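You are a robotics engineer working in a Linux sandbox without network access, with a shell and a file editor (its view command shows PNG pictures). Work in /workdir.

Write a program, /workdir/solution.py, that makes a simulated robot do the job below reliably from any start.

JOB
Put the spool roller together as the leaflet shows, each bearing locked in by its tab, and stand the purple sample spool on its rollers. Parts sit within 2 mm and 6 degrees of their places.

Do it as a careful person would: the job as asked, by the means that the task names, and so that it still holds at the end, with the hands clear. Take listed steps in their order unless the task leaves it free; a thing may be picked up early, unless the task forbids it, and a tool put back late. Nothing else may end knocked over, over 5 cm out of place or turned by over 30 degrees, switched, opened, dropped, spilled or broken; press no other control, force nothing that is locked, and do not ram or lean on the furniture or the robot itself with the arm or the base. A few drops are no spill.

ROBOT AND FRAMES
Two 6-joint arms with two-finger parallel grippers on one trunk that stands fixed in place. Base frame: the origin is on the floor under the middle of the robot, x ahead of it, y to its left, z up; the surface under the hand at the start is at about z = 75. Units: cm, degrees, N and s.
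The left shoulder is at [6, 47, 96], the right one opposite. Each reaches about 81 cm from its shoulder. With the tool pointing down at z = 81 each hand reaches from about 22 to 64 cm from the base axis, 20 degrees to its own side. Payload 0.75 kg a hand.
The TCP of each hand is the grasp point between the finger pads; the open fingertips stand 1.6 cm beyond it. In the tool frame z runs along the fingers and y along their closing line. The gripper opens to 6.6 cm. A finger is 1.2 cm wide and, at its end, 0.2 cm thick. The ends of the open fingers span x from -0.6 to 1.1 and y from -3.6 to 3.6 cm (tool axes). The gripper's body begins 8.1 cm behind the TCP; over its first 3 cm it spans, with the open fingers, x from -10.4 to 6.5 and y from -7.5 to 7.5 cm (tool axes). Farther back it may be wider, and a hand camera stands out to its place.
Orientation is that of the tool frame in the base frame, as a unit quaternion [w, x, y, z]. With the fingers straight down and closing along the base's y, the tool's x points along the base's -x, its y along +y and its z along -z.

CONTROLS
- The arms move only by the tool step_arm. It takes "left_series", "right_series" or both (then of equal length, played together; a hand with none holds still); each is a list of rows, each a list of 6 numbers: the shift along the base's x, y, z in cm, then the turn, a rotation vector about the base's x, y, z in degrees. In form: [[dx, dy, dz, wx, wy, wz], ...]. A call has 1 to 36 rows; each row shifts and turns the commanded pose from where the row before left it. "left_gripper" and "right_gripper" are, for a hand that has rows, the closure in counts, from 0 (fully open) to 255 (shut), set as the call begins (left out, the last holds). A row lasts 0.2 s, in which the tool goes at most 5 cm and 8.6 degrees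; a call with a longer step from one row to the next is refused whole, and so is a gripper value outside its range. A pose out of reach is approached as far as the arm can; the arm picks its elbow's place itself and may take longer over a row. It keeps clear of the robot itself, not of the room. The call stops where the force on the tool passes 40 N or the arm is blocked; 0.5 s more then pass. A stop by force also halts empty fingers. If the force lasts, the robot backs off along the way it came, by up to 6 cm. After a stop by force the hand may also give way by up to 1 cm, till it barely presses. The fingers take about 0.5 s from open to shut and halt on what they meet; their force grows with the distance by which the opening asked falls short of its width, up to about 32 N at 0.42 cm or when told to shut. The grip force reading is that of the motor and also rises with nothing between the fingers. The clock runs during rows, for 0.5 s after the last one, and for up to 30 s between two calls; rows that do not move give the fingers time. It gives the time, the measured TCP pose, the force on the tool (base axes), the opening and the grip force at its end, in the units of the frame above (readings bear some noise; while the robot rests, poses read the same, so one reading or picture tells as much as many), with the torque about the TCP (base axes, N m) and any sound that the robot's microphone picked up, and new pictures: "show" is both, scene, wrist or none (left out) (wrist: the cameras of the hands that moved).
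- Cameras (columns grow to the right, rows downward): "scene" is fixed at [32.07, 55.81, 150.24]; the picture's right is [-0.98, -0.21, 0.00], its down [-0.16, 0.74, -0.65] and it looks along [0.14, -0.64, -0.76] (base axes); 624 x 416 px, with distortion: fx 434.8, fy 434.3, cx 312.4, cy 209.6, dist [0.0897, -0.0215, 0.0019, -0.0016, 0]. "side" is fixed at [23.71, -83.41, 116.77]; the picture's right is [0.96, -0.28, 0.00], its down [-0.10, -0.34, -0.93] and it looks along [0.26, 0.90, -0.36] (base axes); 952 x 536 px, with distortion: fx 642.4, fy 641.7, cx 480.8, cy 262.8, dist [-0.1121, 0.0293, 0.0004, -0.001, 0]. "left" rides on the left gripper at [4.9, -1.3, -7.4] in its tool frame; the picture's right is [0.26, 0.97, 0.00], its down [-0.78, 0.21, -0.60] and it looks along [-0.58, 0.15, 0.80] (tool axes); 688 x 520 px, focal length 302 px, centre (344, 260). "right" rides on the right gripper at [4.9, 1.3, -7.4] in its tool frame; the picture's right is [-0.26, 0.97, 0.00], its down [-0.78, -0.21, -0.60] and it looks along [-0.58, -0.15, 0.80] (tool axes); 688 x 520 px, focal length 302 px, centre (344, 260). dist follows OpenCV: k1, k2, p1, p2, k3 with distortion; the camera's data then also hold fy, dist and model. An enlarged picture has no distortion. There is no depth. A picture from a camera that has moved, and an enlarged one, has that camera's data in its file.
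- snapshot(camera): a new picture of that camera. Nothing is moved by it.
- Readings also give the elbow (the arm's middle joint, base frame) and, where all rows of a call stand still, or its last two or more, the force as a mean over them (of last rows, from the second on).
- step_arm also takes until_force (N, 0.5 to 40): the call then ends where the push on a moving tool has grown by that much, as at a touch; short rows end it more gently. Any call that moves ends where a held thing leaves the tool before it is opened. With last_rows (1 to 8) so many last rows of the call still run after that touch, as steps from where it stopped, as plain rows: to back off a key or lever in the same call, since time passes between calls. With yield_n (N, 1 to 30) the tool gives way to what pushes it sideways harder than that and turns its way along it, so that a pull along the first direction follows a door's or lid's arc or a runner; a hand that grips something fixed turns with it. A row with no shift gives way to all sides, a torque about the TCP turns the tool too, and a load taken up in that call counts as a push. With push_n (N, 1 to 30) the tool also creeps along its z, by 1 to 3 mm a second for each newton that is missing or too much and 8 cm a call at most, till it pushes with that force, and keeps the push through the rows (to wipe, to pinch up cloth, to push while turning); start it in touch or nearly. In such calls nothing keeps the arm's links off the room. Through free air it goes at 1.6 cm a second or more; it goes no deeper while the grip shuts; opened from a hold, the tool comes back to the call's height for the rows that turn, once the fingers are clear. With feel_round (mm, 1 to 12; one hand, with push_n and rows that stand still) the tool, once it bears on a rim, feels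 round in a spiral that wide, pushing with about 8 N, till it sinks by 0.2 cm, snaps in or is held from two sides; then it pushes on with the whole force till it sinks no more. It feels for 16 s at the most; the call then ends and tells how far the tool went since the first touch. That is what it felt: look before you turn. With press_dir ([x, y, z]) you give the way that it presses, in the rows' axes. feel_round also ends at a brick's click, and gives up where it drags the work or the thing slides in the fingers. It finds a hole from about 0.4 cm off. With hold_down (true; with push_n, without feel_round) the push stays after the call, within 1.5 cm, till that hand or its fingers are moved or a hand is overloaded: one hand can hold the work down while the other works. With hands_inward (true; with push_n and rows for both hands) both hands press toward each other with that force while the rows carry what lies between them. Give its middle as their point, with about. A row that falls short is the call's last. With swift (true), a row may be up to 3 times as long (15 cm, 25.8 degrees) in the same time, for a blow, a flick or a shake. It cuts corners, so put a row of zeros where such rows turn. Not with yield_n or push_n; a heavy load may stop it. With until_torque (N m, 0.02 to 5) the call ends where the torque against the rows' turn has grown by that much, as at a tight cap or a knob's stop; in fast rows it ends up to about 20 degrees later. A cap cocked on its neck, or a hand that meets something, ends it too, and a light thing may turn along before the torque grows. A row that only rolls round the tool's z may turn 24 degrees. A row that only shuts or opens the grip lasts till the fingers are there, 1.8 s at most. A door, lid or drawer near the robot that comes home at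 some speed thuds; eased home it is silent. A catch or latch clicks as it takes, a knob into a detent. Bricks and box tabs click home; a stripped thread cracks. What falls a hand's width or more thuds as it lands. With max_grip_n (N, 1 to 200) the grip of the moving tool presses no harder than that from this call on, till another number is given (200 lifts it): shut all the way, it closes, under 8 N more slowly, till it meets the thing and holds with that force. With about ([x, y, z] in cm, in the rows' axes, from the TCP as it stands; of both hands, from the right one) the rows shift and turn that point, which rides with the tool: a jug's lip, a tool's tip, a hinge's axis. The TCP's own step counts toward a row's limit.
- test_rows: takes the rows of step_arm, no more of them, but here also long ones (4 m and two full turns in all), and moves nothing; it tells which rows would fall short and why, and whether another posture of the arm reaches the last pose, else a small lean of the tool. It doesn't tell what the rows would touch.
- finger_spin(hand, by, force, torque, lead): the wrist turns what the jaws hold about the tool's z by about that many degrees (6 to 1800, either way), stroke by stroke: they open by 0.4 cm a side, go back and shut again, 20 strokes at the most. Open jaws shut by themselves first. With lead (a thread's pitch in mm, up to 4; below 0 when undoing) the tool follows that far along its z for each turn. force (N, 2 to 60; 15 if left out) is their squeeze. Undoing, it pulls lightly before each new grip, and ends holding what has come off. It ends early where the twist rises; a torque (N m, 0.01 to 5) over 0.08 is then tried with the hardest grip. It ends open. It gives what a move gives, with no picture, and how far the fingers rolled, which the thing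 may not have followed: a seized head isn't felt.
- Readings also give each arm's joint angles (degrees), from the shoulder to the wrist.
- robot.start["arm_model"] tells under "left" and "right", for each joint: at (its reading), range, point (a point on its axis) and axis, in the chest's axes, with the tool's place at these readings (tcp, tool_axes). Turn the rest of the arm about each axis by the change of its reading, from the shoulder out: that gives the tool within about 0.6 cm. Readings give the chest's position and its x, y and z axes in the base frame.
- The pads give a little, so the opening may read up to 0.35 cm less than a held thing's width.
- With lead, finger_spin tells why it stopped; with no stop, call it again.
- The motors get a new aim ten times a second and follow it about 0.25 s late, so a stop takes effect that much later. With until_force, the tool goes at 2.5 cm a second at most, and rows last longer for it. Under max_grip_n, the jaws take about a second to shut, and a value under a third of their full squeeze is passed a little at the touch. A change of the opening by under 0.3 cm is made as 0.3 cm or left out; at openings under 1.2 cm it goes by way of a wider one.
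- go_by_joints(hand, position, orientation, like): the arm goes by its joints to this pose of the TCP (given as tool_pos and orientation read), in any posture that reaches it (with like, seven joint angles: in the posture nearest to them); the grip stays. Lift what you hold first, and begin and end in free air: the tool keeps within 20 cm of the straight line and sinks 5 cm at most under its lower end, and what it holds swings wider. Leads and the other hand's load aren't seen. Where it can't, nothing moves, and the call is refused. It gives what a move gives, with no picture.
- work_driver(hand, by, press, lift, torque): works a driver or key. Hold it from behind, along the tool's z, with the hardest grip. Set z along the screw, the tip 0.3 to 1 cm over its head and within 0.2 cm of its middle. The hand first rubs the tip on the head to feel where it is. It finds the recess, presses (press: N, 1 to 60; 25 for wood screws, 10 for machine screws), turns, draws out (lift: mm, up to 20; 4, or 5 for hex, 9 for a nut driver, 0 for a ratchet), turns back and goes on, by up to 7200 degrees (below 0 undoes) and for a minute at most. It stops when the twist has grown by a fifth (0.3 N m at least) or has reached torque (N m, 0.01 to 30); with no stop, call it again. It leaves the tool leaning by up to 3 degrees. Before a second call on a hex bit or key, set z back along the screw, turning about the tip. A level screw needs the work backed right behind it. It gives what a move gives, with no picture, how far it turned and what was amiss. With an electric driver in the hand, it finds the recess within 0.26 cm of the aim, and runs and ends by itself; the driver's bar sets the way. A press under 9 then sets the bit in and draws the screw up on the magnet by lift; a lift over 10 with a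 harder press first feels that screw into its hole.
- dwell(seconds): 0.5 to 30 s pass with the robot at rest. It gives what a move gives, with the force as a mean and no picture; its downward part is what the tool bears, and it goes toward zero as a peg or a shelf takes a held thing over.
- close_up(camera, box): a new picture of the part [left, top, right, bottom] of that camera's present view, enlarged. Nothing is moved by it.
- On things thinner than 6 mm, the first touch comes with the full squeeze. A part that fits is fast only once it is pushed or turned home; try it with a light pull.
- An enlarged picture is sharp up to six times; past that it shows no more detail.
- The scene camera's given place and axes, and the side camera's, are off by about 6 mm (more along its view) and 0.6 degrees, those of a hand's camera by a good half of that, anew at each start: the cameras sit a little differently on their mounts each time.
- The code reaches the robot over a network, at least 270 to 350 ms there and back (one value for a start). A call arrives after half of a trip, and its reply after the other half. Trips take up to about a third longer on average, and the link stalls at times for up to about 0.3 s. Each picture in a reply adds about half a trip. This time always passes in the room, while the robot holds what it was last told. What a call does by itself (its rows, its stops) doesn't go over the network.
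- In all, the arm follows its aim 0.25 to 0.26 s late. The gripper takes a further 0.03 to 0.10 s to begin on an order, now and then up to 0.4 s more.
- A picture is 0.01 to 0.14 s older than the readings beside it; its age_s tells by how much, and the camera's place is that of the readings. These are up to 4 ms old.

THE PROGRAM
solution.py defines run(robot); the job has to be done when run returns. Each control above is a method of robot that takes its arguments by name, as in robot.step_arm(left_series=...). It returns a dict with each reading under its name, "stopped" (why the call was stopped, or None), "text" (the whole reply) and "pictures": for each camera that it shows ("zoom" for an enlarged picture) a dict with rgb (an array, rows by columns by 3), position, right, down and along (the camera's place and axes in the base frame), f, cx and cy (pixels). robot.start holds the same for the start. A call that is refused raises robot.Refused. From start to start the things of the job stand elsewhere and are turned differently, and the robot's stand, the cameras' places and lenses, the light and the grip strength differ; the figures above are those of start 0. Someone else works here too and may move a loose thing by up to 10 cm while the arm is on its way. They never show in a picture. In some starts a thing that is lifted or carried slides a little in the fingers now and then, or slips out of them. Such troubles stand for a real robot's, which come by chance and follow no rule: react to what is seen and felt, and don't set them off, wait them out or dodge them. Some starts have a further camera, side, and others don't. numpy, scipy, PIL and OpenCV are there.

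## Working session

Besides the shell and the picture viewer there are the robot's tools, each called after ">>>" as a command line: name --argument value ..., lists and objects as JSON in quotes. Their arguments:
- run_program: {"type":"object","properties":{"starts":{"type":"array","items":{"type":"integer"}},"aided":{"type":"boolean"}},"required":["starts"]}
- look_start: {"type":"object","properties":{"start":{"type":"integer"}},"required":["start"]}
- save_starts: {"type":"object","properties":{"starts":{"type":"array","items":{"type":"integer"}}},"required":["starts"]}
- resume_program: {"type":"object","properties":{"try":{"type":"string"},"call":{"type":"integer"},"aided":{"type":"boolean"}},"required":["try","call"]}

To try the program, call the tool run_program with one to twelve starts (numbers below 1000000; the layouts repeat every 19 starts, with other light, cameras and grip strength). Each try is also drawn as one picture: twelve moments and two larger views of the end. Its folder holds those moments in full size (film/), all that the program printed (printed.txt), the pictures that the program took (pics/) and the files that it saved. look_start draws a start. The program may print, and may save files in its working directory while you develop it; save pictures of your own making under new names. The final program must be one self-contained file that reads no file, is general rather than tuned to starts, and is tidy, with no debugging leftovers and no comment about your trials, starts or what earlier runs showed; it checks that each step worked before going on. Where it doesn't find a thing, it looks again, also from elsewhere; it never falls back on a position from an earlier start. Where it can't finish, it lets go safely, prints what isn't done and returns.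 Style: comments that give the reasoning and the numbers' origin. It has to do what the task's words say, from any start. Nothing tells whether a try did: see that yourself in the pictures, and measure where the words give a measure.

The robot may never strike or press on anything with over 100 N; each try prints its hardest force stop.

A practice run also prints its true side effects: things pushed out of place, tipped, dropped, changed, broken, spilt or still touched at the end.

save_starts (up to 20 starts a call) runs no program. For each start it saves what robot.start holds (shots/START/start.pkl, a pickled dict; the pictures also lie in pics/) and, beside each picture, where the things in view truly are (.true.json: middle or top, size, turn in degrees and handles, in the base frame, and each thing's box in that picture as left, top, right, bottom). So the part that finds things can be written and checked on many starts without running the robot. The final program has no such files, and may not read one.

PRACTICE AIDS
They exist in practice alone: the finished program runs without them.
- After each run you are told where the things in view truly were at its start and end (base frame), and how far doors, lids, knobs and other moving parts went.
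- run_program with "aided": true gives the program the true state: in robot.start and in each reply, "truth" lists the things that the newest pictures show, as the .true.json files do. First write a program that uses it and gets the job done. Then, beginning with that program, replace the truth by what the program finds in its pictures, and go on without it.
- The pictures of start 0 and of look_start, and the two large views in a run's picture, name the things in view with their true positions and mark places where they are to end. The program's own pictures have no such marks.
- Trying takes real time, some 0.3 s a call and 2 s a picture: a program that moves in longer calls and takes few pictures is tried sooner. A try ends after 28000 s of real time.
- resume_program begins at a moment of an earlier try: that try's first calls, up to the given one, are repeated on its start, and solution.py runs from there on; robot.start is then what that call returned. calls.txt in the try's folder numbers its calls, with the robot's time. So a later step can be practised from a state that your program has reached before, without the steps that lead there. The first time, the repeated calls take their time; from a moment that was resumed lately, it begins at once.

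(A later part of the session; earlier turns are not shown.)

```bash
cd /workdir/dev; cat src/50_kinds.py src/80_plan.py
```

```text
# --------------------------------------------------------------------------- Parts and their grasps

class Kind:
    """A kind of part: its shape, its colour and the ways in which it can rest on a floor.

    Each of rests is a turn from upright, and the heading after which it looks the same. detail is
    the pixels a centimetre that a search needs to tell its edges apart. least_colour is how much
    of a patch of its size has its colour at the least.
    """

    def __init__(self, name, shape, rests, colour, detail, spots=None, least_colour=0.3):
        self.name, self.shape, self.colour, self.detail = name, shape, colour, detail
        self.least_colour, self.height = least_colour, shape.high[2] - shape.low[2]
        # The colour shows at spots on the surface or, if the part is all of that colour, throughout.
        grid = np.random.default_rng(0).uniform(shape.low, shape.high, (1000, 3))
        self.inside = grid[shape.distance(grid) < -0.05][:60]
        self.painted = spots is not None
        self.spots = spots if self.painted else self.inside
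        self.rests = []
        for turn, period in rests:
            points = carry(pose(turn), shape.skin)
            self.rests.append((pose(turn, -np.r_[(rot(turn) @ shape.centre)[:2], points[:, 2].min()]), period))

    def settled(self, T, floor):
        """The pose nearest to T in which the part rests on that floor."""
        up = T[:3, :3] @ min((rest[2, :3] for rest, _ in self.rests), key=lambda up: angle(up, T[2, :3]))
        T = about(carry(T, self.shape.centre), unit(np.cross(up, UP)) * angle(up, UP)) @ T
        return shifted(T, UP * (floor - carry(T, self.shape.points)[:, 2].min()))

    def overlaps(self, T, bodies):
        """Whether the part at T would share much of its room with one of the bodies."""
        return any(np.mean(shape.distance(carry(inv(U) @ T, self.inside)) < 0) > 0.3 for shape, U in bodies)

    def poses(self, place, step=12, rests=None):
        """The part at a place on a floor, at every step of heading, in so many of its ways to rest."""
        return [pose((0, 0, yaw), place) @ rest
                for rest, period in self.rests[:rests] for yaw in np.arange(0, period, step)]


FRAME = Kind('frame', frame_shape(), [((0, 0, 0), 360), ((90, 0, 0), 360), ((-90, 0, 0), 360)], ORANGE, 7)
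ROLLER = Kind('roller', roller_shape(), [((0, 0, 0), 180)], 'white', 9)
# Only the narrow seals of a bearing are red, and only the filament of the spool is purple.
BEARING = Kind('bearing', bearing_shape(), [((0, 0, 0), 180), ((90, 0, 0), 1)], 'red', 18,
               np.vstack([lift('y', polygon(0, 0.76, 16), y) for y in (-0.36, 0.36)]), 0.04)
SPOOL = Kind('spool', spool_shape(), [((0, 0, 0), 180), ((90, 0, 0), 1)], PURPLE, 5,
             np.vstack([lift('y', polygon(0, 5.75, 24), y) for y in (-1.4, 0, 1.4)]))
# A tab lies on its head and the end of its blade, the guide on its ring and its foot; hence the odd angles.
TAB = Kind('tab', tab_shape(), [((79.3, 0, 0), 360), ((0, 0, 0), 180), ((180, 0, 0), 180)], BLUE, 12)
GUIDE = Kind('guide', guide_shape(), [((0, 0, 0), 180), ((0, 90, 0), 360), ((84, 0, 0), 360)], GREEN, 12)
BASE = Kind('base', base_shape(), [((0, 0, 0), 360)], 'black', 6)
# The leaflet's list, with what is easiest to recognise first: known parts explain what hides the rest.
PARTS = {FRAME: 2, SPOOL: 1, BASE: 1, TAB: 4, GUIDE: 1, ROLLER: 2, BEARING: 4}

# What is fixed on the two trays, as obstacles: (shape, x, y), from the holder of the tray's frame and with
# y toward its middle. Both have rails for a roller and holders for two bearings and two tabs, in mirror
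# image; the left one has the guide's holder besides, the right one the spool's rails.
FRAME_HOLDER = holder_shape(5.25, 0.6, 0.3, 0.8)
TRAY, TRAY_Y = tray_shape(), 13.02
ON_BOTH = [(FRAME_HOLDER, 0, 0), (TRAY, 0, TRAY_Y), (rails_shape(0.85, 1.25, 3.5, 0.25), 6.2, 9.02),
           *[(holder_shape(0.8, 0.37, 0.3, 0.35), x, 6.02) for x in (0, -5)],
           *[(holder_shape(1.53, 0.18, 0.3, 0.8), x, 10.82) for x in (0, -5.5)]]
FIXTURES = [[(shape, pose(at=(x * side, y, 0))) for shape, x, y in ON_BOTH + [own]]
            for side, own in ((1, (holder_shape(0.57, 0.68, 0.28, 0.67), 0, 21.02)),
                              (-1, (rails_shape(2.35, 2.85, 3.0, 0.5), 0, 21.82)))]


def grasp_pose(point, closing, ahead, depth):
    """The tool's pose with the middle of its pads on point and its tips depth beyond that."""
    R = np.array([np.cross(closing, ahead), closing, ahead]).T
    return pose(R, point - R @ (PAD_X, 0, 1.6 - depth))


# The tool's pose in the part's axes, the part's width there, the fingers' gap on the way in, and a cost.
# Costs only rank choices; 1 is about as bad as leaning the hand by 30 degrees.
Grasp = collections.namedtuple('Grasp', 'pose width gap cost')


def fan(point, closing, width, depth, leans, cost=0.0, slacks=(0.9, 0.5), ahead=-UP, flipped=0.0):
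    """Grasps on one pair of faces that lean about the closing line, the camera on either side.

    The fingers open wider than the part by one of slacks; a narrow one is for tight places.
    """
    return [Grasp(grasp_pose(np.array(point), m * closing, rot(closing * lean) @ ahead, depth), width, width + slack,
                  cost + 1.5 * i + flipped * (m < 0))
            for lean in leans for m in (1, -1) for i, slack in enumerate(slacks)]


# Points and widths come from the shapes; depths keep the tips off the floor and off what the part goes into.
GRASPS = {
    # The base is twice as wide as the fingers open, so they go into its slots and take the rib between.
    BASE: (fan((0, 0, 1.0), Y, 6.06, 0.3, (0, -15, 15), 0, [0.54])
           + fan((0, 0, 1.15), Y, 6.06, 0.25, (-30, 30, -42, 42), 0, [0.54])),
    # By the plate between the rails; over plate and a rail; or, if it lies flat, by the end beyond a slot.
    FRAME: (fan((0, 0, 4.4), Y, 1.13, 0.55, [0], 0, [1.2]) + fan((0, 0, 4.75), Y, 1.13, 0.45, (-12, 12), 0.5, [1.2])
            + [g for x in (-1.45, 1.45) for g in fan((x, 0.31, 4.5), Y, 1.76, 0.6, (-35, -20, 20, 35), 1.5, [1.2])]
            + [g for x in (-4.3, 4.3) for g in fan((x, 0, 4.7), X, 1.78, 0.35, (-45, 45), 6, [0.4])]),
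    ROLLER: fan((0, 0, 0), X, 1.8, 0.45, (0, 12, 24, 36)),
    # By the outer half of the rim and from outside, so that the fingers clear the rails; the rest is for relays.
    BEARING: (fan((0, 0.5, 0), X, 2.2, 0.35, (-25, -32), flipped=5) + fan((0, 0.4, 0), X, 2.2, 0.25, (-45, -55), 2)
              + fan((0, 0, 0.5), Y, 0.7, 0.3, [0], 1) + fan((0, 0.15, 0), X, 2.2, 0.3, (-90, -75), 3)),
    # By the head's ends or its faces; one that lies in a tight place also by the head's top and ledge, or by the blade.
    TAB: (fan((0, 0, 3.1), X, 2.2, 0.35, (0, 15)) + fan((0, 0, 3.25), X, 2.2, 0.25, (30, 40, 50, 60))
          + fan((0, 0, 3.35), X, 2.2, 0.25, (75, 90, 105)) + fan((0, 0, 3.35), X, 2.2, 0.25, [116], 1, [0.9])
          + fan((0, 0, 3.0), Y, 1.2, 0.4, (0, 15, 30), 0.3)
          + [g for lean in (-35, -20, 0, 20, 35)
             for g in fan((0.3 * np.sign(lean), 0.17 + 0.5 * abs(math.sin(lean * RAD)), 3.0),
                          UP, 1.2, 0, [lean], 2, [1.0], -Y)]
          + fan((0, 0, 1.8), X, 3.0, 0.2, (-15, 15), 3, ahead=-Y)
          + fan((0, 0, 1.8), X, 3.0, 0.05, (-30, 30, -45, 45), 3, ahead=-Y)),
    # By the ring's faces or its rim.
    GUIDE: fan((0, 0, 3.75), X, 1.0, 0.6, (0, 15, 30, 45)) + fan((0, 0, 3.6), Y, 2.0, 0.35, (0, 15, 30, 45), 1),
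    # Across both flanges near the top, so that it hangs.
    SPOOL: fan((0, 0, 5.4), Y, 5.0, 0.9, (0, 15, 30, 42), 0, [1.6]),
}
# The turns that leave a part as it is; each grasp may be taken under any of them.
FLIPS = [np.eye(4), pose((0, 0, 180))]
SPINS = [pose((0, spin, 0)) @ flip for spin in range(-180, 180, 12) for flip in FLIPS]
TURNS = {BASE: FLIPS[:1], FRAME: FLIPS[:1], ROLLER: SPINS, BEARING: SPINS, TAB: FLIPS, GUIDE: FLIPS, SPOOL: FLIPS}


class Thing:
    """A part at pose T. Once it is built in, seat is its pose on the base. tried are the tool poses that took it."""

    def __init__(self, kind, T):
        self.kind, self.shape, self.T, self.seat = kind, kind.shape, T, None
        self.tried = []

    @property
    def centre(self):
        return carry(self.T, self.shape.centre)


def joined(kind, members):
    """Several (shape, pose) as a kind of their own, to be sought by the colour of kind."""
    group = copy.copy(kind)
    group.shape = Group(members)
    group.spots = np.vstack([np.zeros((0, 3))] + [carry(T, kind.spots) for shape, T in members if shape is kind.shape])
    return group


# --------------------------------------------------------------------------- Choosing arm and grasp
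# Choices are ranked by a cost (see Grasp); the weights only trade one comfort against another.

# From this far behind its grasp a part shows whole between the open fingers.
HOVER = 7.0
# The cost of what can't be done; it grows on from there by how far it is off.
BARRED = 100.0
# The base is dragged by this much at a time, and then sought again.
DRAG = 5.0


def strain(arm, T):
    """How awkward a tool pose is: by its lean, the camera's slant and the room that the joints have left."""
    lean = angle(T[:3, 2], -UP)
    # The hand has to rise by 4 cm from there, and beyond a lean of 62 degrees its body meets the bench.
    room = min(arm.room(T), arm.room(shifted(T, 4 * UP)), 4 * (62 - lean)) if lean < 67 else -99
    if room < 0:
        return BARRED * (1 - room / 8)
    slant = angle(T[:3, :3] @ ((PAD_X, 0, 2) - arm.mount[:3, 3]), -UP)
    # Other things being equal, each arm keeps to its own side.
    return (lean / 30) ** 2 + max(0, slant - 50) / 15 + 0.3 * max(0, 10 - room) - 0.02 * arm.side * T[1, 3] + 1


def crowding(arm, T, gap, others):
    """A cost for how near the hand comes to other things at T, and where it hovers behind that."""
    cost, back = 0.0, back_off(T, HOVER)
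    # The fingertips are steered to a millimetre and may brush a thing; the bulk is known less exactly.
    for bodies, least, wanted in ((arm.fingers(T, gap), 0.04, 0.35), (arm.bulk(T), 0.3, 1.3),
                                  (arm.fingers(back, OPEN) + arm.bulk(back), 0.3, 1.0)):
        room = clearance(bodies, others, wanted)
        if room < least:
            return BARRED * (1 + (least - room) / (least + 0.12))
        cost += 3 * ((wanted - room) / (wanted - least)) ** 2
    return cost


def best_stance(arm, kind, poses, grasp, others, limit=BARRED):
    """The cheapest way under limit to have a grasp on a part at one of the poses: (cost, index, turn)."""
    # Only hands that point down to within 63 degrees are worth a look.
    found = [(strain(arm, T @ turn @ grasp.pose), i, turn) for i, T in enumerate(poses) for turn in TURNS[kind]
             if T[2, :3] @ turn[:3, :3] @ grasp.pose[:3, 2] < -0.45]
    best = (limit, None, None)
    for cost, i, turn in sorted(found, key=lambda f: f[0]):
        if cost >= best[0]:
            break
        cost += crowding(arm, poses[i] @ turn @ grasp.pose, grasp.gap, others)
        if cost < best[0]:
            best = (cost, i, turn)
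    return best


Plan = collections.namedtuple('Plan', 'cost arm thing grasp')


def takes(bench, things, arms=None):
    """All ways to take one of the things, the cheapest first."""
    found = []
    for thing, arm in itertools.product(things, arms or bench.arms):
        others = bench.bodies(thing)
        for grasp in GRASPS[thing.kind]:
            cost, _, turn = best_stance(arm, thing.kind, [thing.T], grasp, others)
            if turn is not None:
                T = thing.T @ turn @ grasp.pose
                # What has been tried on this thing before, and so did not serve, comes last.
                cost += 3 * sum(norm(apart(T, tried)[3:]) < 10 for tried in thing.tried)
                cost += grasp.cost + 0.003 * np.abs(arm.joints_for(T) - arm.q).max()
                found.append(Plan(cost, arm, thing, grasp._replace(pose=turn @ grasp.pose)))
    return sorted(found, key=lambda take: take.cost)


def best_plan(bench, options, goals):
    """The cheapest of these ways to take a thing with which it can be put at one of the goals, or None."""
    best, limit = None, BARRED
    for take in options:
        if take.cost >= limit:
            break
        others = bench.bodies(take.thing)
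        cost, i, _ = best_stance(take.arm, take.thing.kind, goals, take.grasp, others, limit - take.cost)
        if i is not None:
            limit = take.cost + cost
            best = take._replace(cost=limit)
    return best


def free_spots(bench, thing):
    """Poses in which the thing could lie clear of all else: on the trays, or on the bench between them."""
    middle = (bench.trays[0][:3, 3] + bench.trays[1][:3, 3]) / 2
    # On a tray, two strips run between the rows of holders.
    places = [carry(tray, (x, y, 0)) for y in (3.1, 15) for x in (0, -3, 3, -6, 6) for tray in bench.trays[::-1]]
    places += [np.r_[middle[:2] + (x, y), TABLE] for x in (-2, -5, 2, 6, 10) for y in (-8.8, 8.8, 0, -3, 3)]
    others, front = bench.bodies(thing), bench.front()
    # A tab would topple off its blade or its head.
    rests = 1 if thing.kind is TAB else None
    # It is tested lifted off its floor, which would else count as an obstacle.
    return [T for place in places for T in thing.kind.poses(place, 30, rests)
            if carry(T, thing.shape.skin)[:, 0].min() > front
            and clearance([(thing.shape, shifted(T, 0.45 * UP))], others, 0.4) >= 0.4]


def relay_plan(bench, things, goals):
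    """Where no grasp suits both ends: a way to put a thing down so that one does, as (plan, spot)."""
    found = []
    for thing in things:
        options, now = takes(bench, [thing])[:12], thing.T
        for spot in free_spots(bench, thing) if options else []:
            first = best_plan(bench, options, [spot])
            thing.T = spot
            second = first and best_plan(bench, takes(bench, [thing]), goals)
            thing.T = now
            if second:
                found.append((first._replace(cost=first.cost + second.cost), spot))
            # The world doesn't wait, so the best of a few has to do.
            if len(found) >= 5:
                break
        if found:
            return min(found, key=lambda f: f[0].cost)
    return None, None


def hook_plan(bench, base, goal):
    """How to drag the base a step toward the goal, as (arm, tool pose with the tips in a slot, way)."""
    others, found = bench.bodies(base), []
    straight = unit((goal[:3, 3] - base.T[:3, 3]) * (1, 1, 0))
    ways = [rot(turn * UP) @ straight for turn in (0, 20, -20, 40, -40, 60, -60, 80, -80)]
    # The straightest of the ways on which the base passes the trays.
    way = max(ways, key=lambda way: min(clearance([(base.shape, shifted(base.T, step * way + 0.8 * UP))], others, 0.5)
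                                        for step in (DRAG / 2, DRAG)))
    for arm, x, y in itertools.product(bench.arms, (-4.4, -2.2, 0, 2.2, 4.4), (-SLOT_Y, SLOT_Y)):
        point = carry(base.T, (x, y, BASE_TOP - 0.2))
        # Hooked beside or behind its middle, the base would swing round.
        swinging = 2 * angle((point - base.T[:3, 3]) * (1, 1, 0), way) / 45
        for turn, lean, m in itertools.product((-25, 0, 25), (20, 35, 48, 56), (1, -1)):
            ahead = -arm.sight(point, turn, lean)
            T = grasp_pose(point, m * unit(np.cross(UP, ahead)), ahead, 0)
            found.append((swinging + strain(arm, T) + strain(arm, shifted(T, DRAG * way)), arm, T))
    for cost, arm, T in sorted(found, key=lambda f: f[0]):
        if cost < BARRED and all(crowding(arm, shifted(T, step * way), 0, others) < 4 for step in (0, DRAG)):
            return arm, T, way
    raise Failed('the base is out of reach')


# -------------------------------------------------------------------------------------- The leaflet

# In a frame's axes (see frame_shape): the middle of a bearing on its cradle and in its pocket,
# the outer face of the rails, and the foot of a tab between them.
CRADLE_Y, BEARING_Y, RAILS_Y, TAB_Y, TAB_Z = 1.45, 0.2, 1.19, 0.75, 2.8


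class Place:
    """Where a part belongs, in the base's axes; its anchors are the places of the parts that hold it."""

    def __init__(self, kind, T, anchors):
        self.kind, self.T, self.anchors = kind, T, anchors
        # The part that has been put here, and whether a picture has still to show that it sits right.
        self.thing, self.unchecked = None, False

    @property
    def out(self):
        """How far out from the middle of its frame a bearing sits."""
        return CRADLE_Y + (inv(self.T) @ self.thing.seat)[1, 3]

    @property
    def home(self):
        """Whether the part is all the way in; a bearing that is 0.6 mm short still lets the tab pass."""
        return self.kind is not BEARING or self.out < BEARING_Y + 0.06


def leaflet(base):
    """The places of all parts, in the leaflet's order and in the groups that are built together."""
    frames = [Place(FRAME, flip @ pose(at=(0, SLOT_Y, SLOT_FLOOR)), [base]) for flip in FLIPS]
    rollers = [Place(ROLLER, pose(at=(x, 0, SLOT_FLOOR + SEAT_Z)), frames) for x in (-SEAT_X, SEAT_X)]
    # The two bearings of a roller are set on their cradles, and then pushed in together.
    bearings = [[Place(BEARING, frame.T @ pose(at=(m * x, CRADLE_Y, SEAT_Z)), [frame])
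                 for frame, m in zip(frames, (1, -1))] for x in (-SEAT_X, SEAT_X)]
    tabs = [Place(TAB, frame.T @ pose(at=(x, TAB_Y, TAB_Z)), [frame]) for frame in frames for x in (-SEAT_X, SEAT_X)]
    guide = Place(GUIDE, pose(at=(HOLE_X, 0, SLOT_FLOOR)), [base])
    # The spool's rims touch both rollers' bodies; its axis is then 7.37 cm from theirs, as measured.
    spool = Place(SPOOL, pose(at=(0, 0, SLOT_FLOOR + SEAT_Z + math.sqrt(7.37 ** 2 - SEAT_X ** 2))), frames + rollers)
    return [frames, rollers, *bearings, tabs, [guide], [spool]]
```

```bash
cd /workdir/dev; cat src/85_hands.py; sed -n 1,260p src/90_job.py
```

```text
# ----------------------------------------------------------------------------------------- Handling

class Hands(Bench):
    """Taking a part, carrying it and letting it go."""

    def loose(self, kind):
        return [thing for thing in self.all(kind) if thing.seat is None]

    def fetch(self, kind, goals):
        """Take a loose part of this kind so that it can be put at one of the goals; gives the arm."""
        for arm in self.arms:
            # An empty hand needs under 0.3 degrees; more means that the robot's aim has strayed from ours.
            if np.abs(arm.sag).max() > 0.45:
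                arm.take_aim()
                arm.sag = np.zeros(6)
        # A round may go to a drag, a relay, or a part that is no longer where it was.
        for _ in range(6):
            if not self.loose(kind):
                self.survey()
            things = self.loose(kind)
            # One that lies where a part is to go would be in the way of the others.
            things = [thing for thing in things if any(norm(thing.centre - carry(T, kind.shape.centre))
                                                       < 2 * kind.shape.radius for T in goals)] or things
            plan, spot = best_plan(self, takes(self, things), goals), None
            if plan is None:
                plan, spot = relay_plan(self, things, goals)
            if plan is None and kind is BASE:
                self.drag(things[0], goals[0])
                continue
            if plan is None:
                self.find_again(things[0])
                raise Failed(f'no grasp suits the {kind.name}')
            plan = self.approach(plan, goals if spot is None else [spot])
            if plan:
                self.take(plan)
                if spot is None:
                    return plan.arm
                self.put_down(plan.arm, [spot])
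        raise Failed(f'the {kind.name} does not come to lie handily')

    def drag(self, base, goal):
        """Draw a base that no grasp reaches toward the goal, with the shut fingertips hooked into a slot."""
        arm, T, way = hook_plan(self, base, goal)
        self.travel(arm, back_off(T, HOVER))
        arm.move(shifted(T, 1.5 * UP), gap=0, rest=3)
        arm.glide(T)
        # The base slides at 3 N; as much again from above keeps the tips from riding out of the slot.
        play({arm: arm.pressing(shifted(T, DRAG * way), 3 * (way - UP), 15)})
        arm.press(np.zeros(3))
        arm.move(shifted(arm.tool, 4 * UP), speed=1)
        base.T = shifted(base.T, DRAG * way)
        self.find_again(base)

    def approach(self, plan, goals):
        """Hover over the thing and look; gives the plan that suits what is seen there, or None."""
        arm, thing = plan.arm, plan.thing
        for _ in range(3):
            hover = back_off(thing.T @ plan.grasp.pose, HOVER)
            self.travel(arm, self.vantage(arm, hover, thing.shape, thing.T, 0.75, thing))
            if not self.look_round(arm, thing):
                before = thing.centre
                self.find_again(thing)
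                if norm(thing.centre - before) > 0.6:
                    return None
            plan = best_plan(self, takes(self, [thing], [arm]), goals)
            # What is seen holds best for the posture that it was seen from, so a much turned hand looks anew.
            if plan is None or norm(apart(thing.T @ plan.grasp.pose, arm.tool)[3:]) < 25:
                break
        return plan

    def take(self, plan):
        """Go in along the fingers, check that the part is still there, grip it and lift it clear."""
        _, arm, thing, grasp = plan
        T = thing.T @ grasp.pose
        thing.tried.append(T)
        if norm(arm.tool[:3, 3] - back_off(T, HOVER)[:3, 3]) > 2:
            self.travel(arm, back_off(T, HOVER))
        arm.grip(grasp.gap)
        arm.move(back_off(T, 2.2), speed=1.5)
        picture = arm.picture(thing.centre, thing.shape.radius + 0.8)
        others = self.blockers(arm, picture, thing)
        if (picture.coloured(thing.kind, thing.T, others, 1.0) < (0.1 if thing.kind.painted else 0.35)
                and picture.fit(thing.shape, thing.T, spread([0.1] * 3 + [1] * 3), others, 5)[2] < 0.8):
            raise Failed(f'the {thing.kind.name} is no longer there')
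        for back in (1.0, 0):
            arm.move(back_off(T, back), speed=0.5, rest=1)
            arm.settle(back_off(T, back))
        # Three times the joints' scatter means that a finger stands on something.
        if norm(carry(arm.tool, PAD) - carry(T, PAD)) > 0.35:
            raise Failed(f'the fingers do not get round the {thing.kind.name}')
        arm.grip(0)
        # The pads give by 0.8 mm on these hard parts; a wrong pair of faces is off by 3 mm or more.
        if abs(arm.gap + 0.08 - grasp.width) > 0.25:
            arm.grip(grasp.gap)
            raise Failed(f'the fingers shut to the wrong width for the {thing.kind.name}')
        # The pads centre and square the part; what is off along them stays.
        x, _, z, _, turn, _ = apart(inv(T) @ arm.tool, np.eye(4))
        arm.take_up(thing, grasp, inv(grasp.pose @ pose((0, turn, 0), (x, 0, z))))
        arm.move(shifted(arm.tool, 2.5 * UP), speed=0.6, learn=0.6)

    def see_hold(self, arm):
        """Measure how the part sits in the fingers; gives False if it has slid."""
        kind, shape = arm.held.kind, arm.held.shape
        picture = arm.picture(carry(arm.tool @ arm.hold, shape.centre), shape.radius + 0.8)
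        T0, pads = arm.tool @ arm.hold, arm.tool @ pose(at=PAD)
        others = arm.fingers() + self.bodies()
        # A part can shift along the pads and turn about their closing line, and hardly else. The camera
        # looks along a tab and can't tell its turn or distance; those are known from when it was taken.
        turning = np.array([2, 6, 2]) * (0.02 if kind is TAB else 1)

        def fit_from(turns, shifts):
            starts = [pads @ pose((0, turn, 0), (x, 0, z)) @ inv(pads) @ T0 for turn in turns for x, z in shifts]
            covs = [spread([give, 0.04, give, *turning], T0, pads) for give in (0.06, 0.2)]
            return picture.best_fit(kind, starts, covs, others)

        fit = fit_from([0], [(0, 0)] + [(-0.15, 0), (0.15, 0)] * (kind is TAB))
        # Between the fingers a part is in their shade, so fewer of its edges show than on a tray.
        if kind is not TAB and not picture.shows(kind, fit[0], fit[2] + 0.04, others, 0):
            slid = fit_from((0, -9, 9, -18, 18, -30, 30), ((0, 0), (-0.4, 0), (0.4, 0), (0, 0.5)))
            if picture.merit(kind, slid, others) > picture.merit(kind, fit, others) + 0.1:
                fit = slid
        T, info, share = fit
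        least = 0.45 if kind is TAB or (kind is BEARING and picture.steely(T, others)) else 0.6
        if share < least or picture.coloured(kind, T, others, 1.0) < 0.3 * (not kind.painted):
            raise Failed(f'the {kind.name} does not show between the fingers')
        if kind is TAB:
            sight = np.r_[unit(pads[:3, 3] - picture.camera[:3, 3]), 0, 0, 0]
            info = blurred(info, np.outer(sight, sight) + spread([0.03] * 6))
        # A part that slides goes down; for a tab that is felt later, on top of the frame.
        sinking = spread([0, 0, 0 if kind is TAB else 0.2, 0, 0, 0])
        fused, misfit = fuse(T0, spread([0.08, 0.04, 0.08, *turning * (1, 0.5, 1)], T0, pads) + sinking, T, info)
        arm.hold = inv(arm.tool) @ (fused if misfit < 4 or kind is TAB else T)
        # More than this calls for another pose of the hand.
        step = apart(arm.tool @ arm.hold, T0)
        return norm(step[:3]) < 0.5 and norm(step[3:]) < 8

    def bring(self, arm, goals, height):
        """Carry the held part to that height over the handiest of the goals; gives its index."""
        for _ in range(3):
            # With the part already in the hand, a stance that is barred by a hair is still worth a try.
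            grasp = arm.grasp._replace(pose=inv(arm.hold))
            _, i, turn = best_stance(arm, arm.held.kind, goals, grasp, self.bodies(), 1.4 * BARRED)
            if i is None:
                raise Failed(f'the {arm.held.kind.name} sits badly in the fingers')
            arm.hold = arm.hold @ inv(turn)
            self.travel(arm, shifted(goals[i], height * UP) @ inv(arm.hold))
            if self.see_hold(arm):
                return i
        raise Failed(f'the {arm.held.kind.name} keeps sliding')

    def let_go(self, arm):
        """Ease off, open as far as there is room, and draw back: the hand strays by up to 4 mm as it starts."""
        thing = arm.held
        arm.unload()
        # A bearing is hardly pressed on, and a slip of the hand could pull it off its cradle.
        if thing.kind is not BEARING:
            arm.press(np.zeros(3))
        T, others = arm.tool, self.bodies()
        gaps = [arm.grasp.gap + more for more in (0, 0.6, 1.2) if arm.grasp.gap + more <= OPEN]
        arm.grip(max(gaps, key=lambda gap: 0.1 * gap + min(0.3, clearance(arm.fingers(T, gap), others))))
        arm.put_off()
        if thing.kind is BEARING:
            # Straight up, so that a finger that brushes it does not draw it off its cradle.
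            arm.move(shifted(T, 2 * UP), speed=0.5, rest=0)
        arm.move(back_off(T, HOVER), speed=1.2)
        arm.grip(OPEN)

    def lower(self, arm, T):
        """Set the held part down, with the tool at T; it aims 2.5 mm lower, so that the part surely rests."""
        thing = arm.held
        arm.move(shifted(T, 0.7 * UP), speed=1)
        arm.settle(shifted(T, 0.7 * UP))
        arm.glide(shifted(T, -0.25 * UP))
        self.let_go(arm)
        if not self.look(arm, thing, 1.2):
            self.find_again(thing)

    def put_down(self, arm, spots):
        """Put the held part at the handiest of these poses."""
        self.lower(arm, spots[self.bring(arm, spots, 2.5)] @ inv(arm.hold))

    def put_aside(self, arm):
        """Lay the held part at a free spot: in a way in which it rests, or else just as it hangs."""
        spots = free_spots(self, arm.held)
        try:
            return self.put_down(arm, spots)
        except Failed:
            if not arm.held:
                raise
        others = self.bodies()
        turns = [arm.tool[:3, :3]] + [rot(yaw * UP) @ DOWN for yaw in range(0, 360, 45)]
        for spot, R in itertools.product(spots, turns):
            low = min(carry(U, shape.skin)[:, 2].min() for shape, U in arm.fingers(pose(R)) + arm.load(pose(R)))
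            middle, floor = carry(spot, arm.held.shape.centre), carry(spot, arm.held.shape.skin)[:, 2].min()
            T = pose(R, np.r_[(middle - carry(pose(R) @ arm.hold, arm.held.shape.centre))[:2], floor - low])
            if arm.room(T) > 0 and clearance(arm.body(shifted(T, 0.5 * UP), arm.grasp.gap), others, 0.4) >= 0.4:
                self.travel(arm, shifted(T, 2.5 * UP))
                return self.lower(arm, T)
        raise Failed(f'there is no room to lay the {arm.held.kind.name} down')


# ------------------------------------------------------------------------------------------ The job

# From the shapes: how high over its seat a part first meets the rim of what it goes into.
RIMS = {FRAME: 0.9, ROLLER: 2.9, BEARING: 0.5, TAB: 2.2, GUIDE: 0.9, SPOOL: 0.44}
# Offsets to try at a rim, round a hole or across a slot. The rims' chamfers catch a part from 1.5 mm off,
# and the errors of the part in the hand and of its place add up to 3 mm at worst.
ROUND = [(0, 0)] * 2 + [*polygon(0, 0.1, 4), (0, 0), *polygon(0, 0.18, 6), (0, 0), *polygon(0, 0.28, 8)]
ACROSS = [(0, y) for y in (0, 0.14, -0.14, 0, 0.28, -0.28, 0.14, -0.14, 0.4, -0.4)]
# Pushing fingers lean by 48 degrees: their tips then pass over the cradle, and the hand clears the bench.
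PUSH_WAY = rot((-48, 0, 0)) @ -UP
# The two tool poses, in a bearing's axes, that lay the tips' edge level across its face.
PUSHES = [grasp_pose(np.array([0, 0.45, -0.11]), m * np.cross(X, PUSH_WAY), PUSH_WAY, 0) for m in (1, -1)]
# A bearing is short for its width: pushed at its middle it tips over, and then binds like a drawer.
# So it is pushed low, and in rounds, as it comes free when the push lets up: (height, righting, force).
PUSH_ROUNDS = ((-0.3, 3, 1), (-0.45, 3, 2), (0, 0, 2), (-0.3, 0, 4))
# This far out and up, a pushing hand's camera has the whole bearing in view.
STAND_BY = (4.5, 2.8)


class Pusher:
    """One hand's shut fingertips before a bearing.

    Places are in the axes of the housing, and tell where the bearing's middle would be if it touched the tips.
    """

    def __init__(self, arm, place, base):
        self.arm, self.axis = arm, base @ place.T @ pose(at=-CRADLE_Y * Y)
        self.stance = min(PUSHES, key=lambda P: strain(arm, self.axis @ P))
        self.out, self.trim, self.spot = place.out, np.zeros(3), np.zeros(3)
        self.proud = -(inv(place.T) @ place.thing.seat)[:3, 1] * (1, 0, 1)

    def choose_spot(self, height, righting):
        """Push at that height, and toward where a canted bearing stands proud; cradle and rails set the limits."""
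        self.spot = np.clip(height * UP + righting * self.proud, (-0.2, 0, -0.45), (0.2, 0, 0.5))

    def tool(self, out, up=0.0):
        return self.axis @ pose(at=self.spot + self.trim + (0, out, up)) @ self.stance

    @property
    def tip(self):
        return (inv(self.axis) @ self.arm.tool @ inv(self.stance))[:3, 3]


def push(pushers, step, force):
    """Move both tips in by step, and press with force besides; gives their mean distance from the frames' middles."""
    play({p.arm: p.arm.pressing(p.tool(p.tip[1] - step), -force * p.axis[:3, 1]) for p in pushers})
    for p in pushers:
        # A tip that strays from its spot is steered back by about half of that.
        p.trim -= (p.tip - p.spot) * (0.6, 0, 0.5)
    return np.mean([p.tip[1] for p in pushers])


class Job(Hands):
    """Building the spool roller."""

    def __init__(self, robot):
        super().__init__(robot)
        self.foot = Place(BASE, np.eye(4), [])
        self.groups = leaflet(self.foot)
        self.places = [self.foot, *itertools.chain(*self.groups)]

    @property
    def base(self):
        return self.foot.thing

    def built(self):
        return [thing for thing in self.things if thing.seat is not None]

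    def set_base(self, T):
        """Note where the base is, and with it all that is built on it."""
        for thing in self.built():
            thing.T = T @ thing.seat

    def place_base(self):
        """Stand the base between the trays with its slots pointing ahead, so that each arm has one frame's side."""
        if self.missing([BASE]):
            self.survey()
        base, = self.all(BASE)
        (x, y), (u, v) = (tray[:2, 3] for tray in self.trays)
        # Near the robot, where leaning hands still reach it from both sides, but clear of the bench's edge.
        middle = (max(min(x, u) - 3.4, 34), (y + v) / 2 - np.clip((y + v) / 2, -1.5, 1.5), TABLE)
        # Farther out, the guide's hole has to be at the near end to be in reach.
        goals = [pose((0, 0, turn), middle) for turn in ((0, 180) if middle[0] < 42 else (0,))]

        def handy():
            steps = [apart(goal, base.T) for goal in goals]
            return any(norm(step[:3]) < 3 and abs(step[5]) < 15 for step in steps)

        if self.holder() and self.holder().held is not base and not handy():
            self.put_aside(self.holder())
        if any(arm.held is base for arm in self.arms) or not handy():
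            self.put_down(self.holder() or self.fetch(BASE, goals), goals)
        if not handy():
            raise Failed('the base does not stand where both arms can work at it')
        self.foot.thing, base.seat = base, np.eye(4)

    def holder(self):
        """The arm that holds a part, if any; never do both."""
        return next((arm for arm in self.arms if arm.held), None)

    def facing(self, thing):
        """The arm on a built-in part's side of the base, which can look into the housings there."""
        return self.left if thing.centre[1] > self.base.centre[1] else self.right

    def see_assembly(self, arm, anchors, reach=1.2, turns=(0, -4, 4)):
        """Find what is built so far, and then the anchors alone; gives whether both show."""
        # A part that may sit wrongly would draw the fit away.
        built = [place.thing for place in self.places if place.thing and not place.unchecked]
        whole = joined(FRAME if len(built) > 1 else BASE, [(t.shape, t.seat) for t in built])
        part = joined(anchors[0].kind, [(place.thing.shape, place.thing.seat) for place in anchors])
        picture = arm.picture(carry(self.base.T, part.shape.centre), part.shape.radius + reach)
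        guesses = [about(self.base.centre, (0, 0, turn)) @ level(self.base.T, TABLE) for turn in turns]
        T, _, share = picture.match(whole, guesses, reach, self.blockers(arm, picture, *built), 2)
        if share < 0.6:
            return False
        self.set_base(T)
        # The base lies flat, but a frame sways in its slot.
        start, sway = (level(T, T[2, 3]), 0.2) if part.name == 'base' else (T, 2)
        T, info, share = picture.best_fit(part, [start], [spread([0.2, 0.2, 0.2, sway, sway, 2])],
                                          self.blockers(arm, picture, *(place.thing for place in anchors)))
        if share < 0.6:
            return False
        self.set_base(fuse(level(T, TABLE), spread([1, 1, 0.08, 1, 1, 5]), T, info)[0])
        return True

    def locate(self, arm, anchors):
        """See the assembly from where the arm is, or from beside that if the load is in the way."""
        here, things = arm.tool, [place.thing for place in anchors]
        T = self.vantage(arm, here, Group([(t.shape, t.seat) for t in things]), self.base.T, 0.4, *things)
        if norm(T[:3, 3] - here[:3, 3]) > 1:
            self.travel(arm, T, alone=False)
        if self.see_assembly(arm, anchors):
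            return
        # Someone may have moved it by 10 cm, so it is sought from high up. Its two ends look
        # too much alike from there, so the one that has turned less is taken for the same.
        for turn, arm in itertools.product((10, 170, 80, -70), sorted(self.arms, key=lambda arm: bool(arm.held))):
            if self.view(arm, self.base.centre, arm.sight(self.base.centre, turn, 20), 36):
                if self.see_assembly(arm, [self.foot], 12, sorted(range(-88, 89, 8), key=abs)):
                    if len(self.built()) == 1:
                        # While nothing stands on it, it can be put back.
                        self.base.seat, self.foot.thing = None, None
                    raise Failed('the base did not show where it had been')
        raise Failed('the base is not to be found')

    def tool_for(self, arm, place, *by, motion=np.eye(4)):
        """The tool's pose that has the held part so far from its place, in the place's axes, after a motion."""
        return self.base.T @ place.T @ pose(at=by) @ motion @ inv(arm.hold)

    def offset(self, arm, place, motion=np.eye(4)):
        """How far the held part is from its place, in the place's axes: the converse of tool_for."""
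        return (inv(self.base.T @ place.T) @ arm.tool @ arm.hold @ inv(motion))[:3, 3]

    def line_up(self, arm, place):
        """See where the place is now, and hover over it."""
        self.locate(arm, place.anchors)
        T = self.tool_for(arm, place, 0, 0, RIMS[place.kind] + 2)
        if norm(T[:3, 3] - arm.tool[:3, 3]) > 1:
            self.travel(arm, T)

    def aim_anew(self, arm, place):
        """Lift the part, and measure it and its place once more."""
        arm.move(self.tool_for(arm, place, 0, 0, RIMS[place.kind] + 2), speed=1)
        if not self.see_hold(arm):
            raise Failed(f'the {place.kind.name} has slid')
        self.line_up(arm, place)

    def lean_on(self, arm, place, T, force):
        """Go to the tool pose T, and push on from there with a force in the place's axes."""
        play({arm: arm.pressing(T, (self.base.T @ place.T)[:3, :3] @ force, 5)})

    def peck(self, arm, place, offsets, motion=np.eye(4)):
        """Lower the part on its place, at one offset after the other, till it sinks past the rim."""
        rim, trim, doubt = RIMS[place.kind], np.zeros(2), 0
        for offset in offsets:
            if doubt >= 4:
                self.aim_anew(arm, place)
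                doubt = 0
            # The joints scatter by as much as the offsets differ; trim takes out what the hand misses by.
            for _ in range(3):
                x, y = offset - trim
                arm.move(self.tool_for(arm, place, x, y, rim + 0.8, motion=motion), speed=1, rest=1)
                arm.glide(self.tool_for(arm, place, x, y, rim + 0.15, motion=motion))
                miss = self.offset(arm, place, motion)[:2] - offset
                if norm(miss) > 0.6:
                    raise Failed(f'the {place.kind.name} is held off its place')
                trim += 0.6 * miss
                if norm(miss) < 0.15:
                    break
            arm.glide(self.tool_for(arm, place, x, y, rim - 0.55, motion=motion))
            # On the rim the part stays up, in the opening it follows: half of the way tells them apart.
            if self.offset(arm, place, motion)[2] > rim - 0.28:
                # On one end of a frame, more than this would turn it in the fingers.
                arm.press(-(3.5 if place.kind is FRAME else 5) * UP)
            sunk = rim - self.offset(arm, place, motion)[2]
            if sunk > 0.28:
                return
            # A part that has sunk only a little may have moved in the fingers.
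            doubt += 4 if sunk > 0.15 else 1
        raise Failed(f'the {place.kind.name} does not go in')

    def straight_in(self, arm, place):
        """Put the guide into its hole, or the spool between the rollers' flanges."""
        self.peck(arm, place, ROUND)
        self.seat(arm, place)

    def centre_in(self, arm, place):
        """Stand the spool on the rollers, midway between their flanges: it has nearly 3 mm of play to each side."""
        self.straight_in(arm, place)
        x, y, z = self.offset(arm, place)
        # Lifted by a third of the flanges' height, it is laid against one pair and then the other.
        stops = []
        for side in (1, -1):
            self.lean_on(arm, place, self.tool_for(arm, place, x, y + 0.5 * side, z + 0.15), 0.5 * side * Y)
            stops.append(self.offset(arm, place)[1])
        y = middle = np.mean(stops)
        for _ in range(4):
            arm.glide(self.tool_for(arm, place, x, y, z + 0.15))
            arm.glide(self.tool_for(arm, place, x, y, z - 0.1))
            miss = self.offset(arm, place)[1] - middle
            if abs(miss) < 0.06:
                break
            y -= 0.6 * miss
        if self.offset(arm, place)[2] > z + 0.2:
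            raise Failed('the spool stands on a flange')

    def end_in(self, arm, place):
        """Put a frame in: one end dips into the slot and is laid against the slot's end; then the other follows.

        That leaves only the way across the slot to be found by trying.
        """
        def motion(side, x, tilt):
            """The first end so far beyond its place, and the other one raised."""
            return pose(at=x * side * X) @ about((5.2 * side, 0, 0), (0, tilt * side, 0))

        def tool(side, y, x, tilt):
            return self.tool_for(arm, place, 0, y, RIMS[FRAME] - 0.55, motion=motion(side, x, tilt))

        # Tilted by 5 degrees, the second end stays 9 mm higher and so over the rim.
        side = min((1, -1), key=lambda side: strain(arm, tool(side, 0, -0.5, 5)))
        self.peck(arm, place, ACROSS, motion(side, -0.5, 5))
        y = self.offset(arm, place)[1]
        # 1 N holds it to the slot's end, and is too little to push the base along.
        for x, tilt, down in ((-0.1, 5, 0), (0.1, 4, 0), (0.1, 1.5, 0.5), (0.05, 0, 1.5)):
            self.lean_on(arm, place, tool(side, y, x, tilt), (side, 0, -down))
        self.seat(arm, place)

    def tilt_in(self, arm, place):
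        """Put a roller in: one flange goes first and is laid against its frame, which leaves room for the other.

        The flanges have 1.7 mm of play between the frames; tilted by 12 degrees, the second is still over the top.
        """
        def tool(side, up, tilt, y):
            """The first flange so high over its seat, and so far toward the middle."""
            return self.tool_for(arm, place, 0, y * side, up, motion=about((0, -3 * side, 0), (tilt * side, 0, 0)))

        side = min((1, -1), key=lambda side: strain(arm, tool(side, 2.1, 12, 0)))
        arm.move(tool(side, 3.3, 12, 0.15))
        arm.settle(tool(side, 3.3, 12, 0.15), carry(arm.hold, (0, -3 * side, -1.3)))
        for step in ((2.1, 12, 0.15), (2.05, 12, -0.2), (1.9, 0, -0.15), (1.0, 0, -0.05)):
            arm.glide(tool(side, *step))
```

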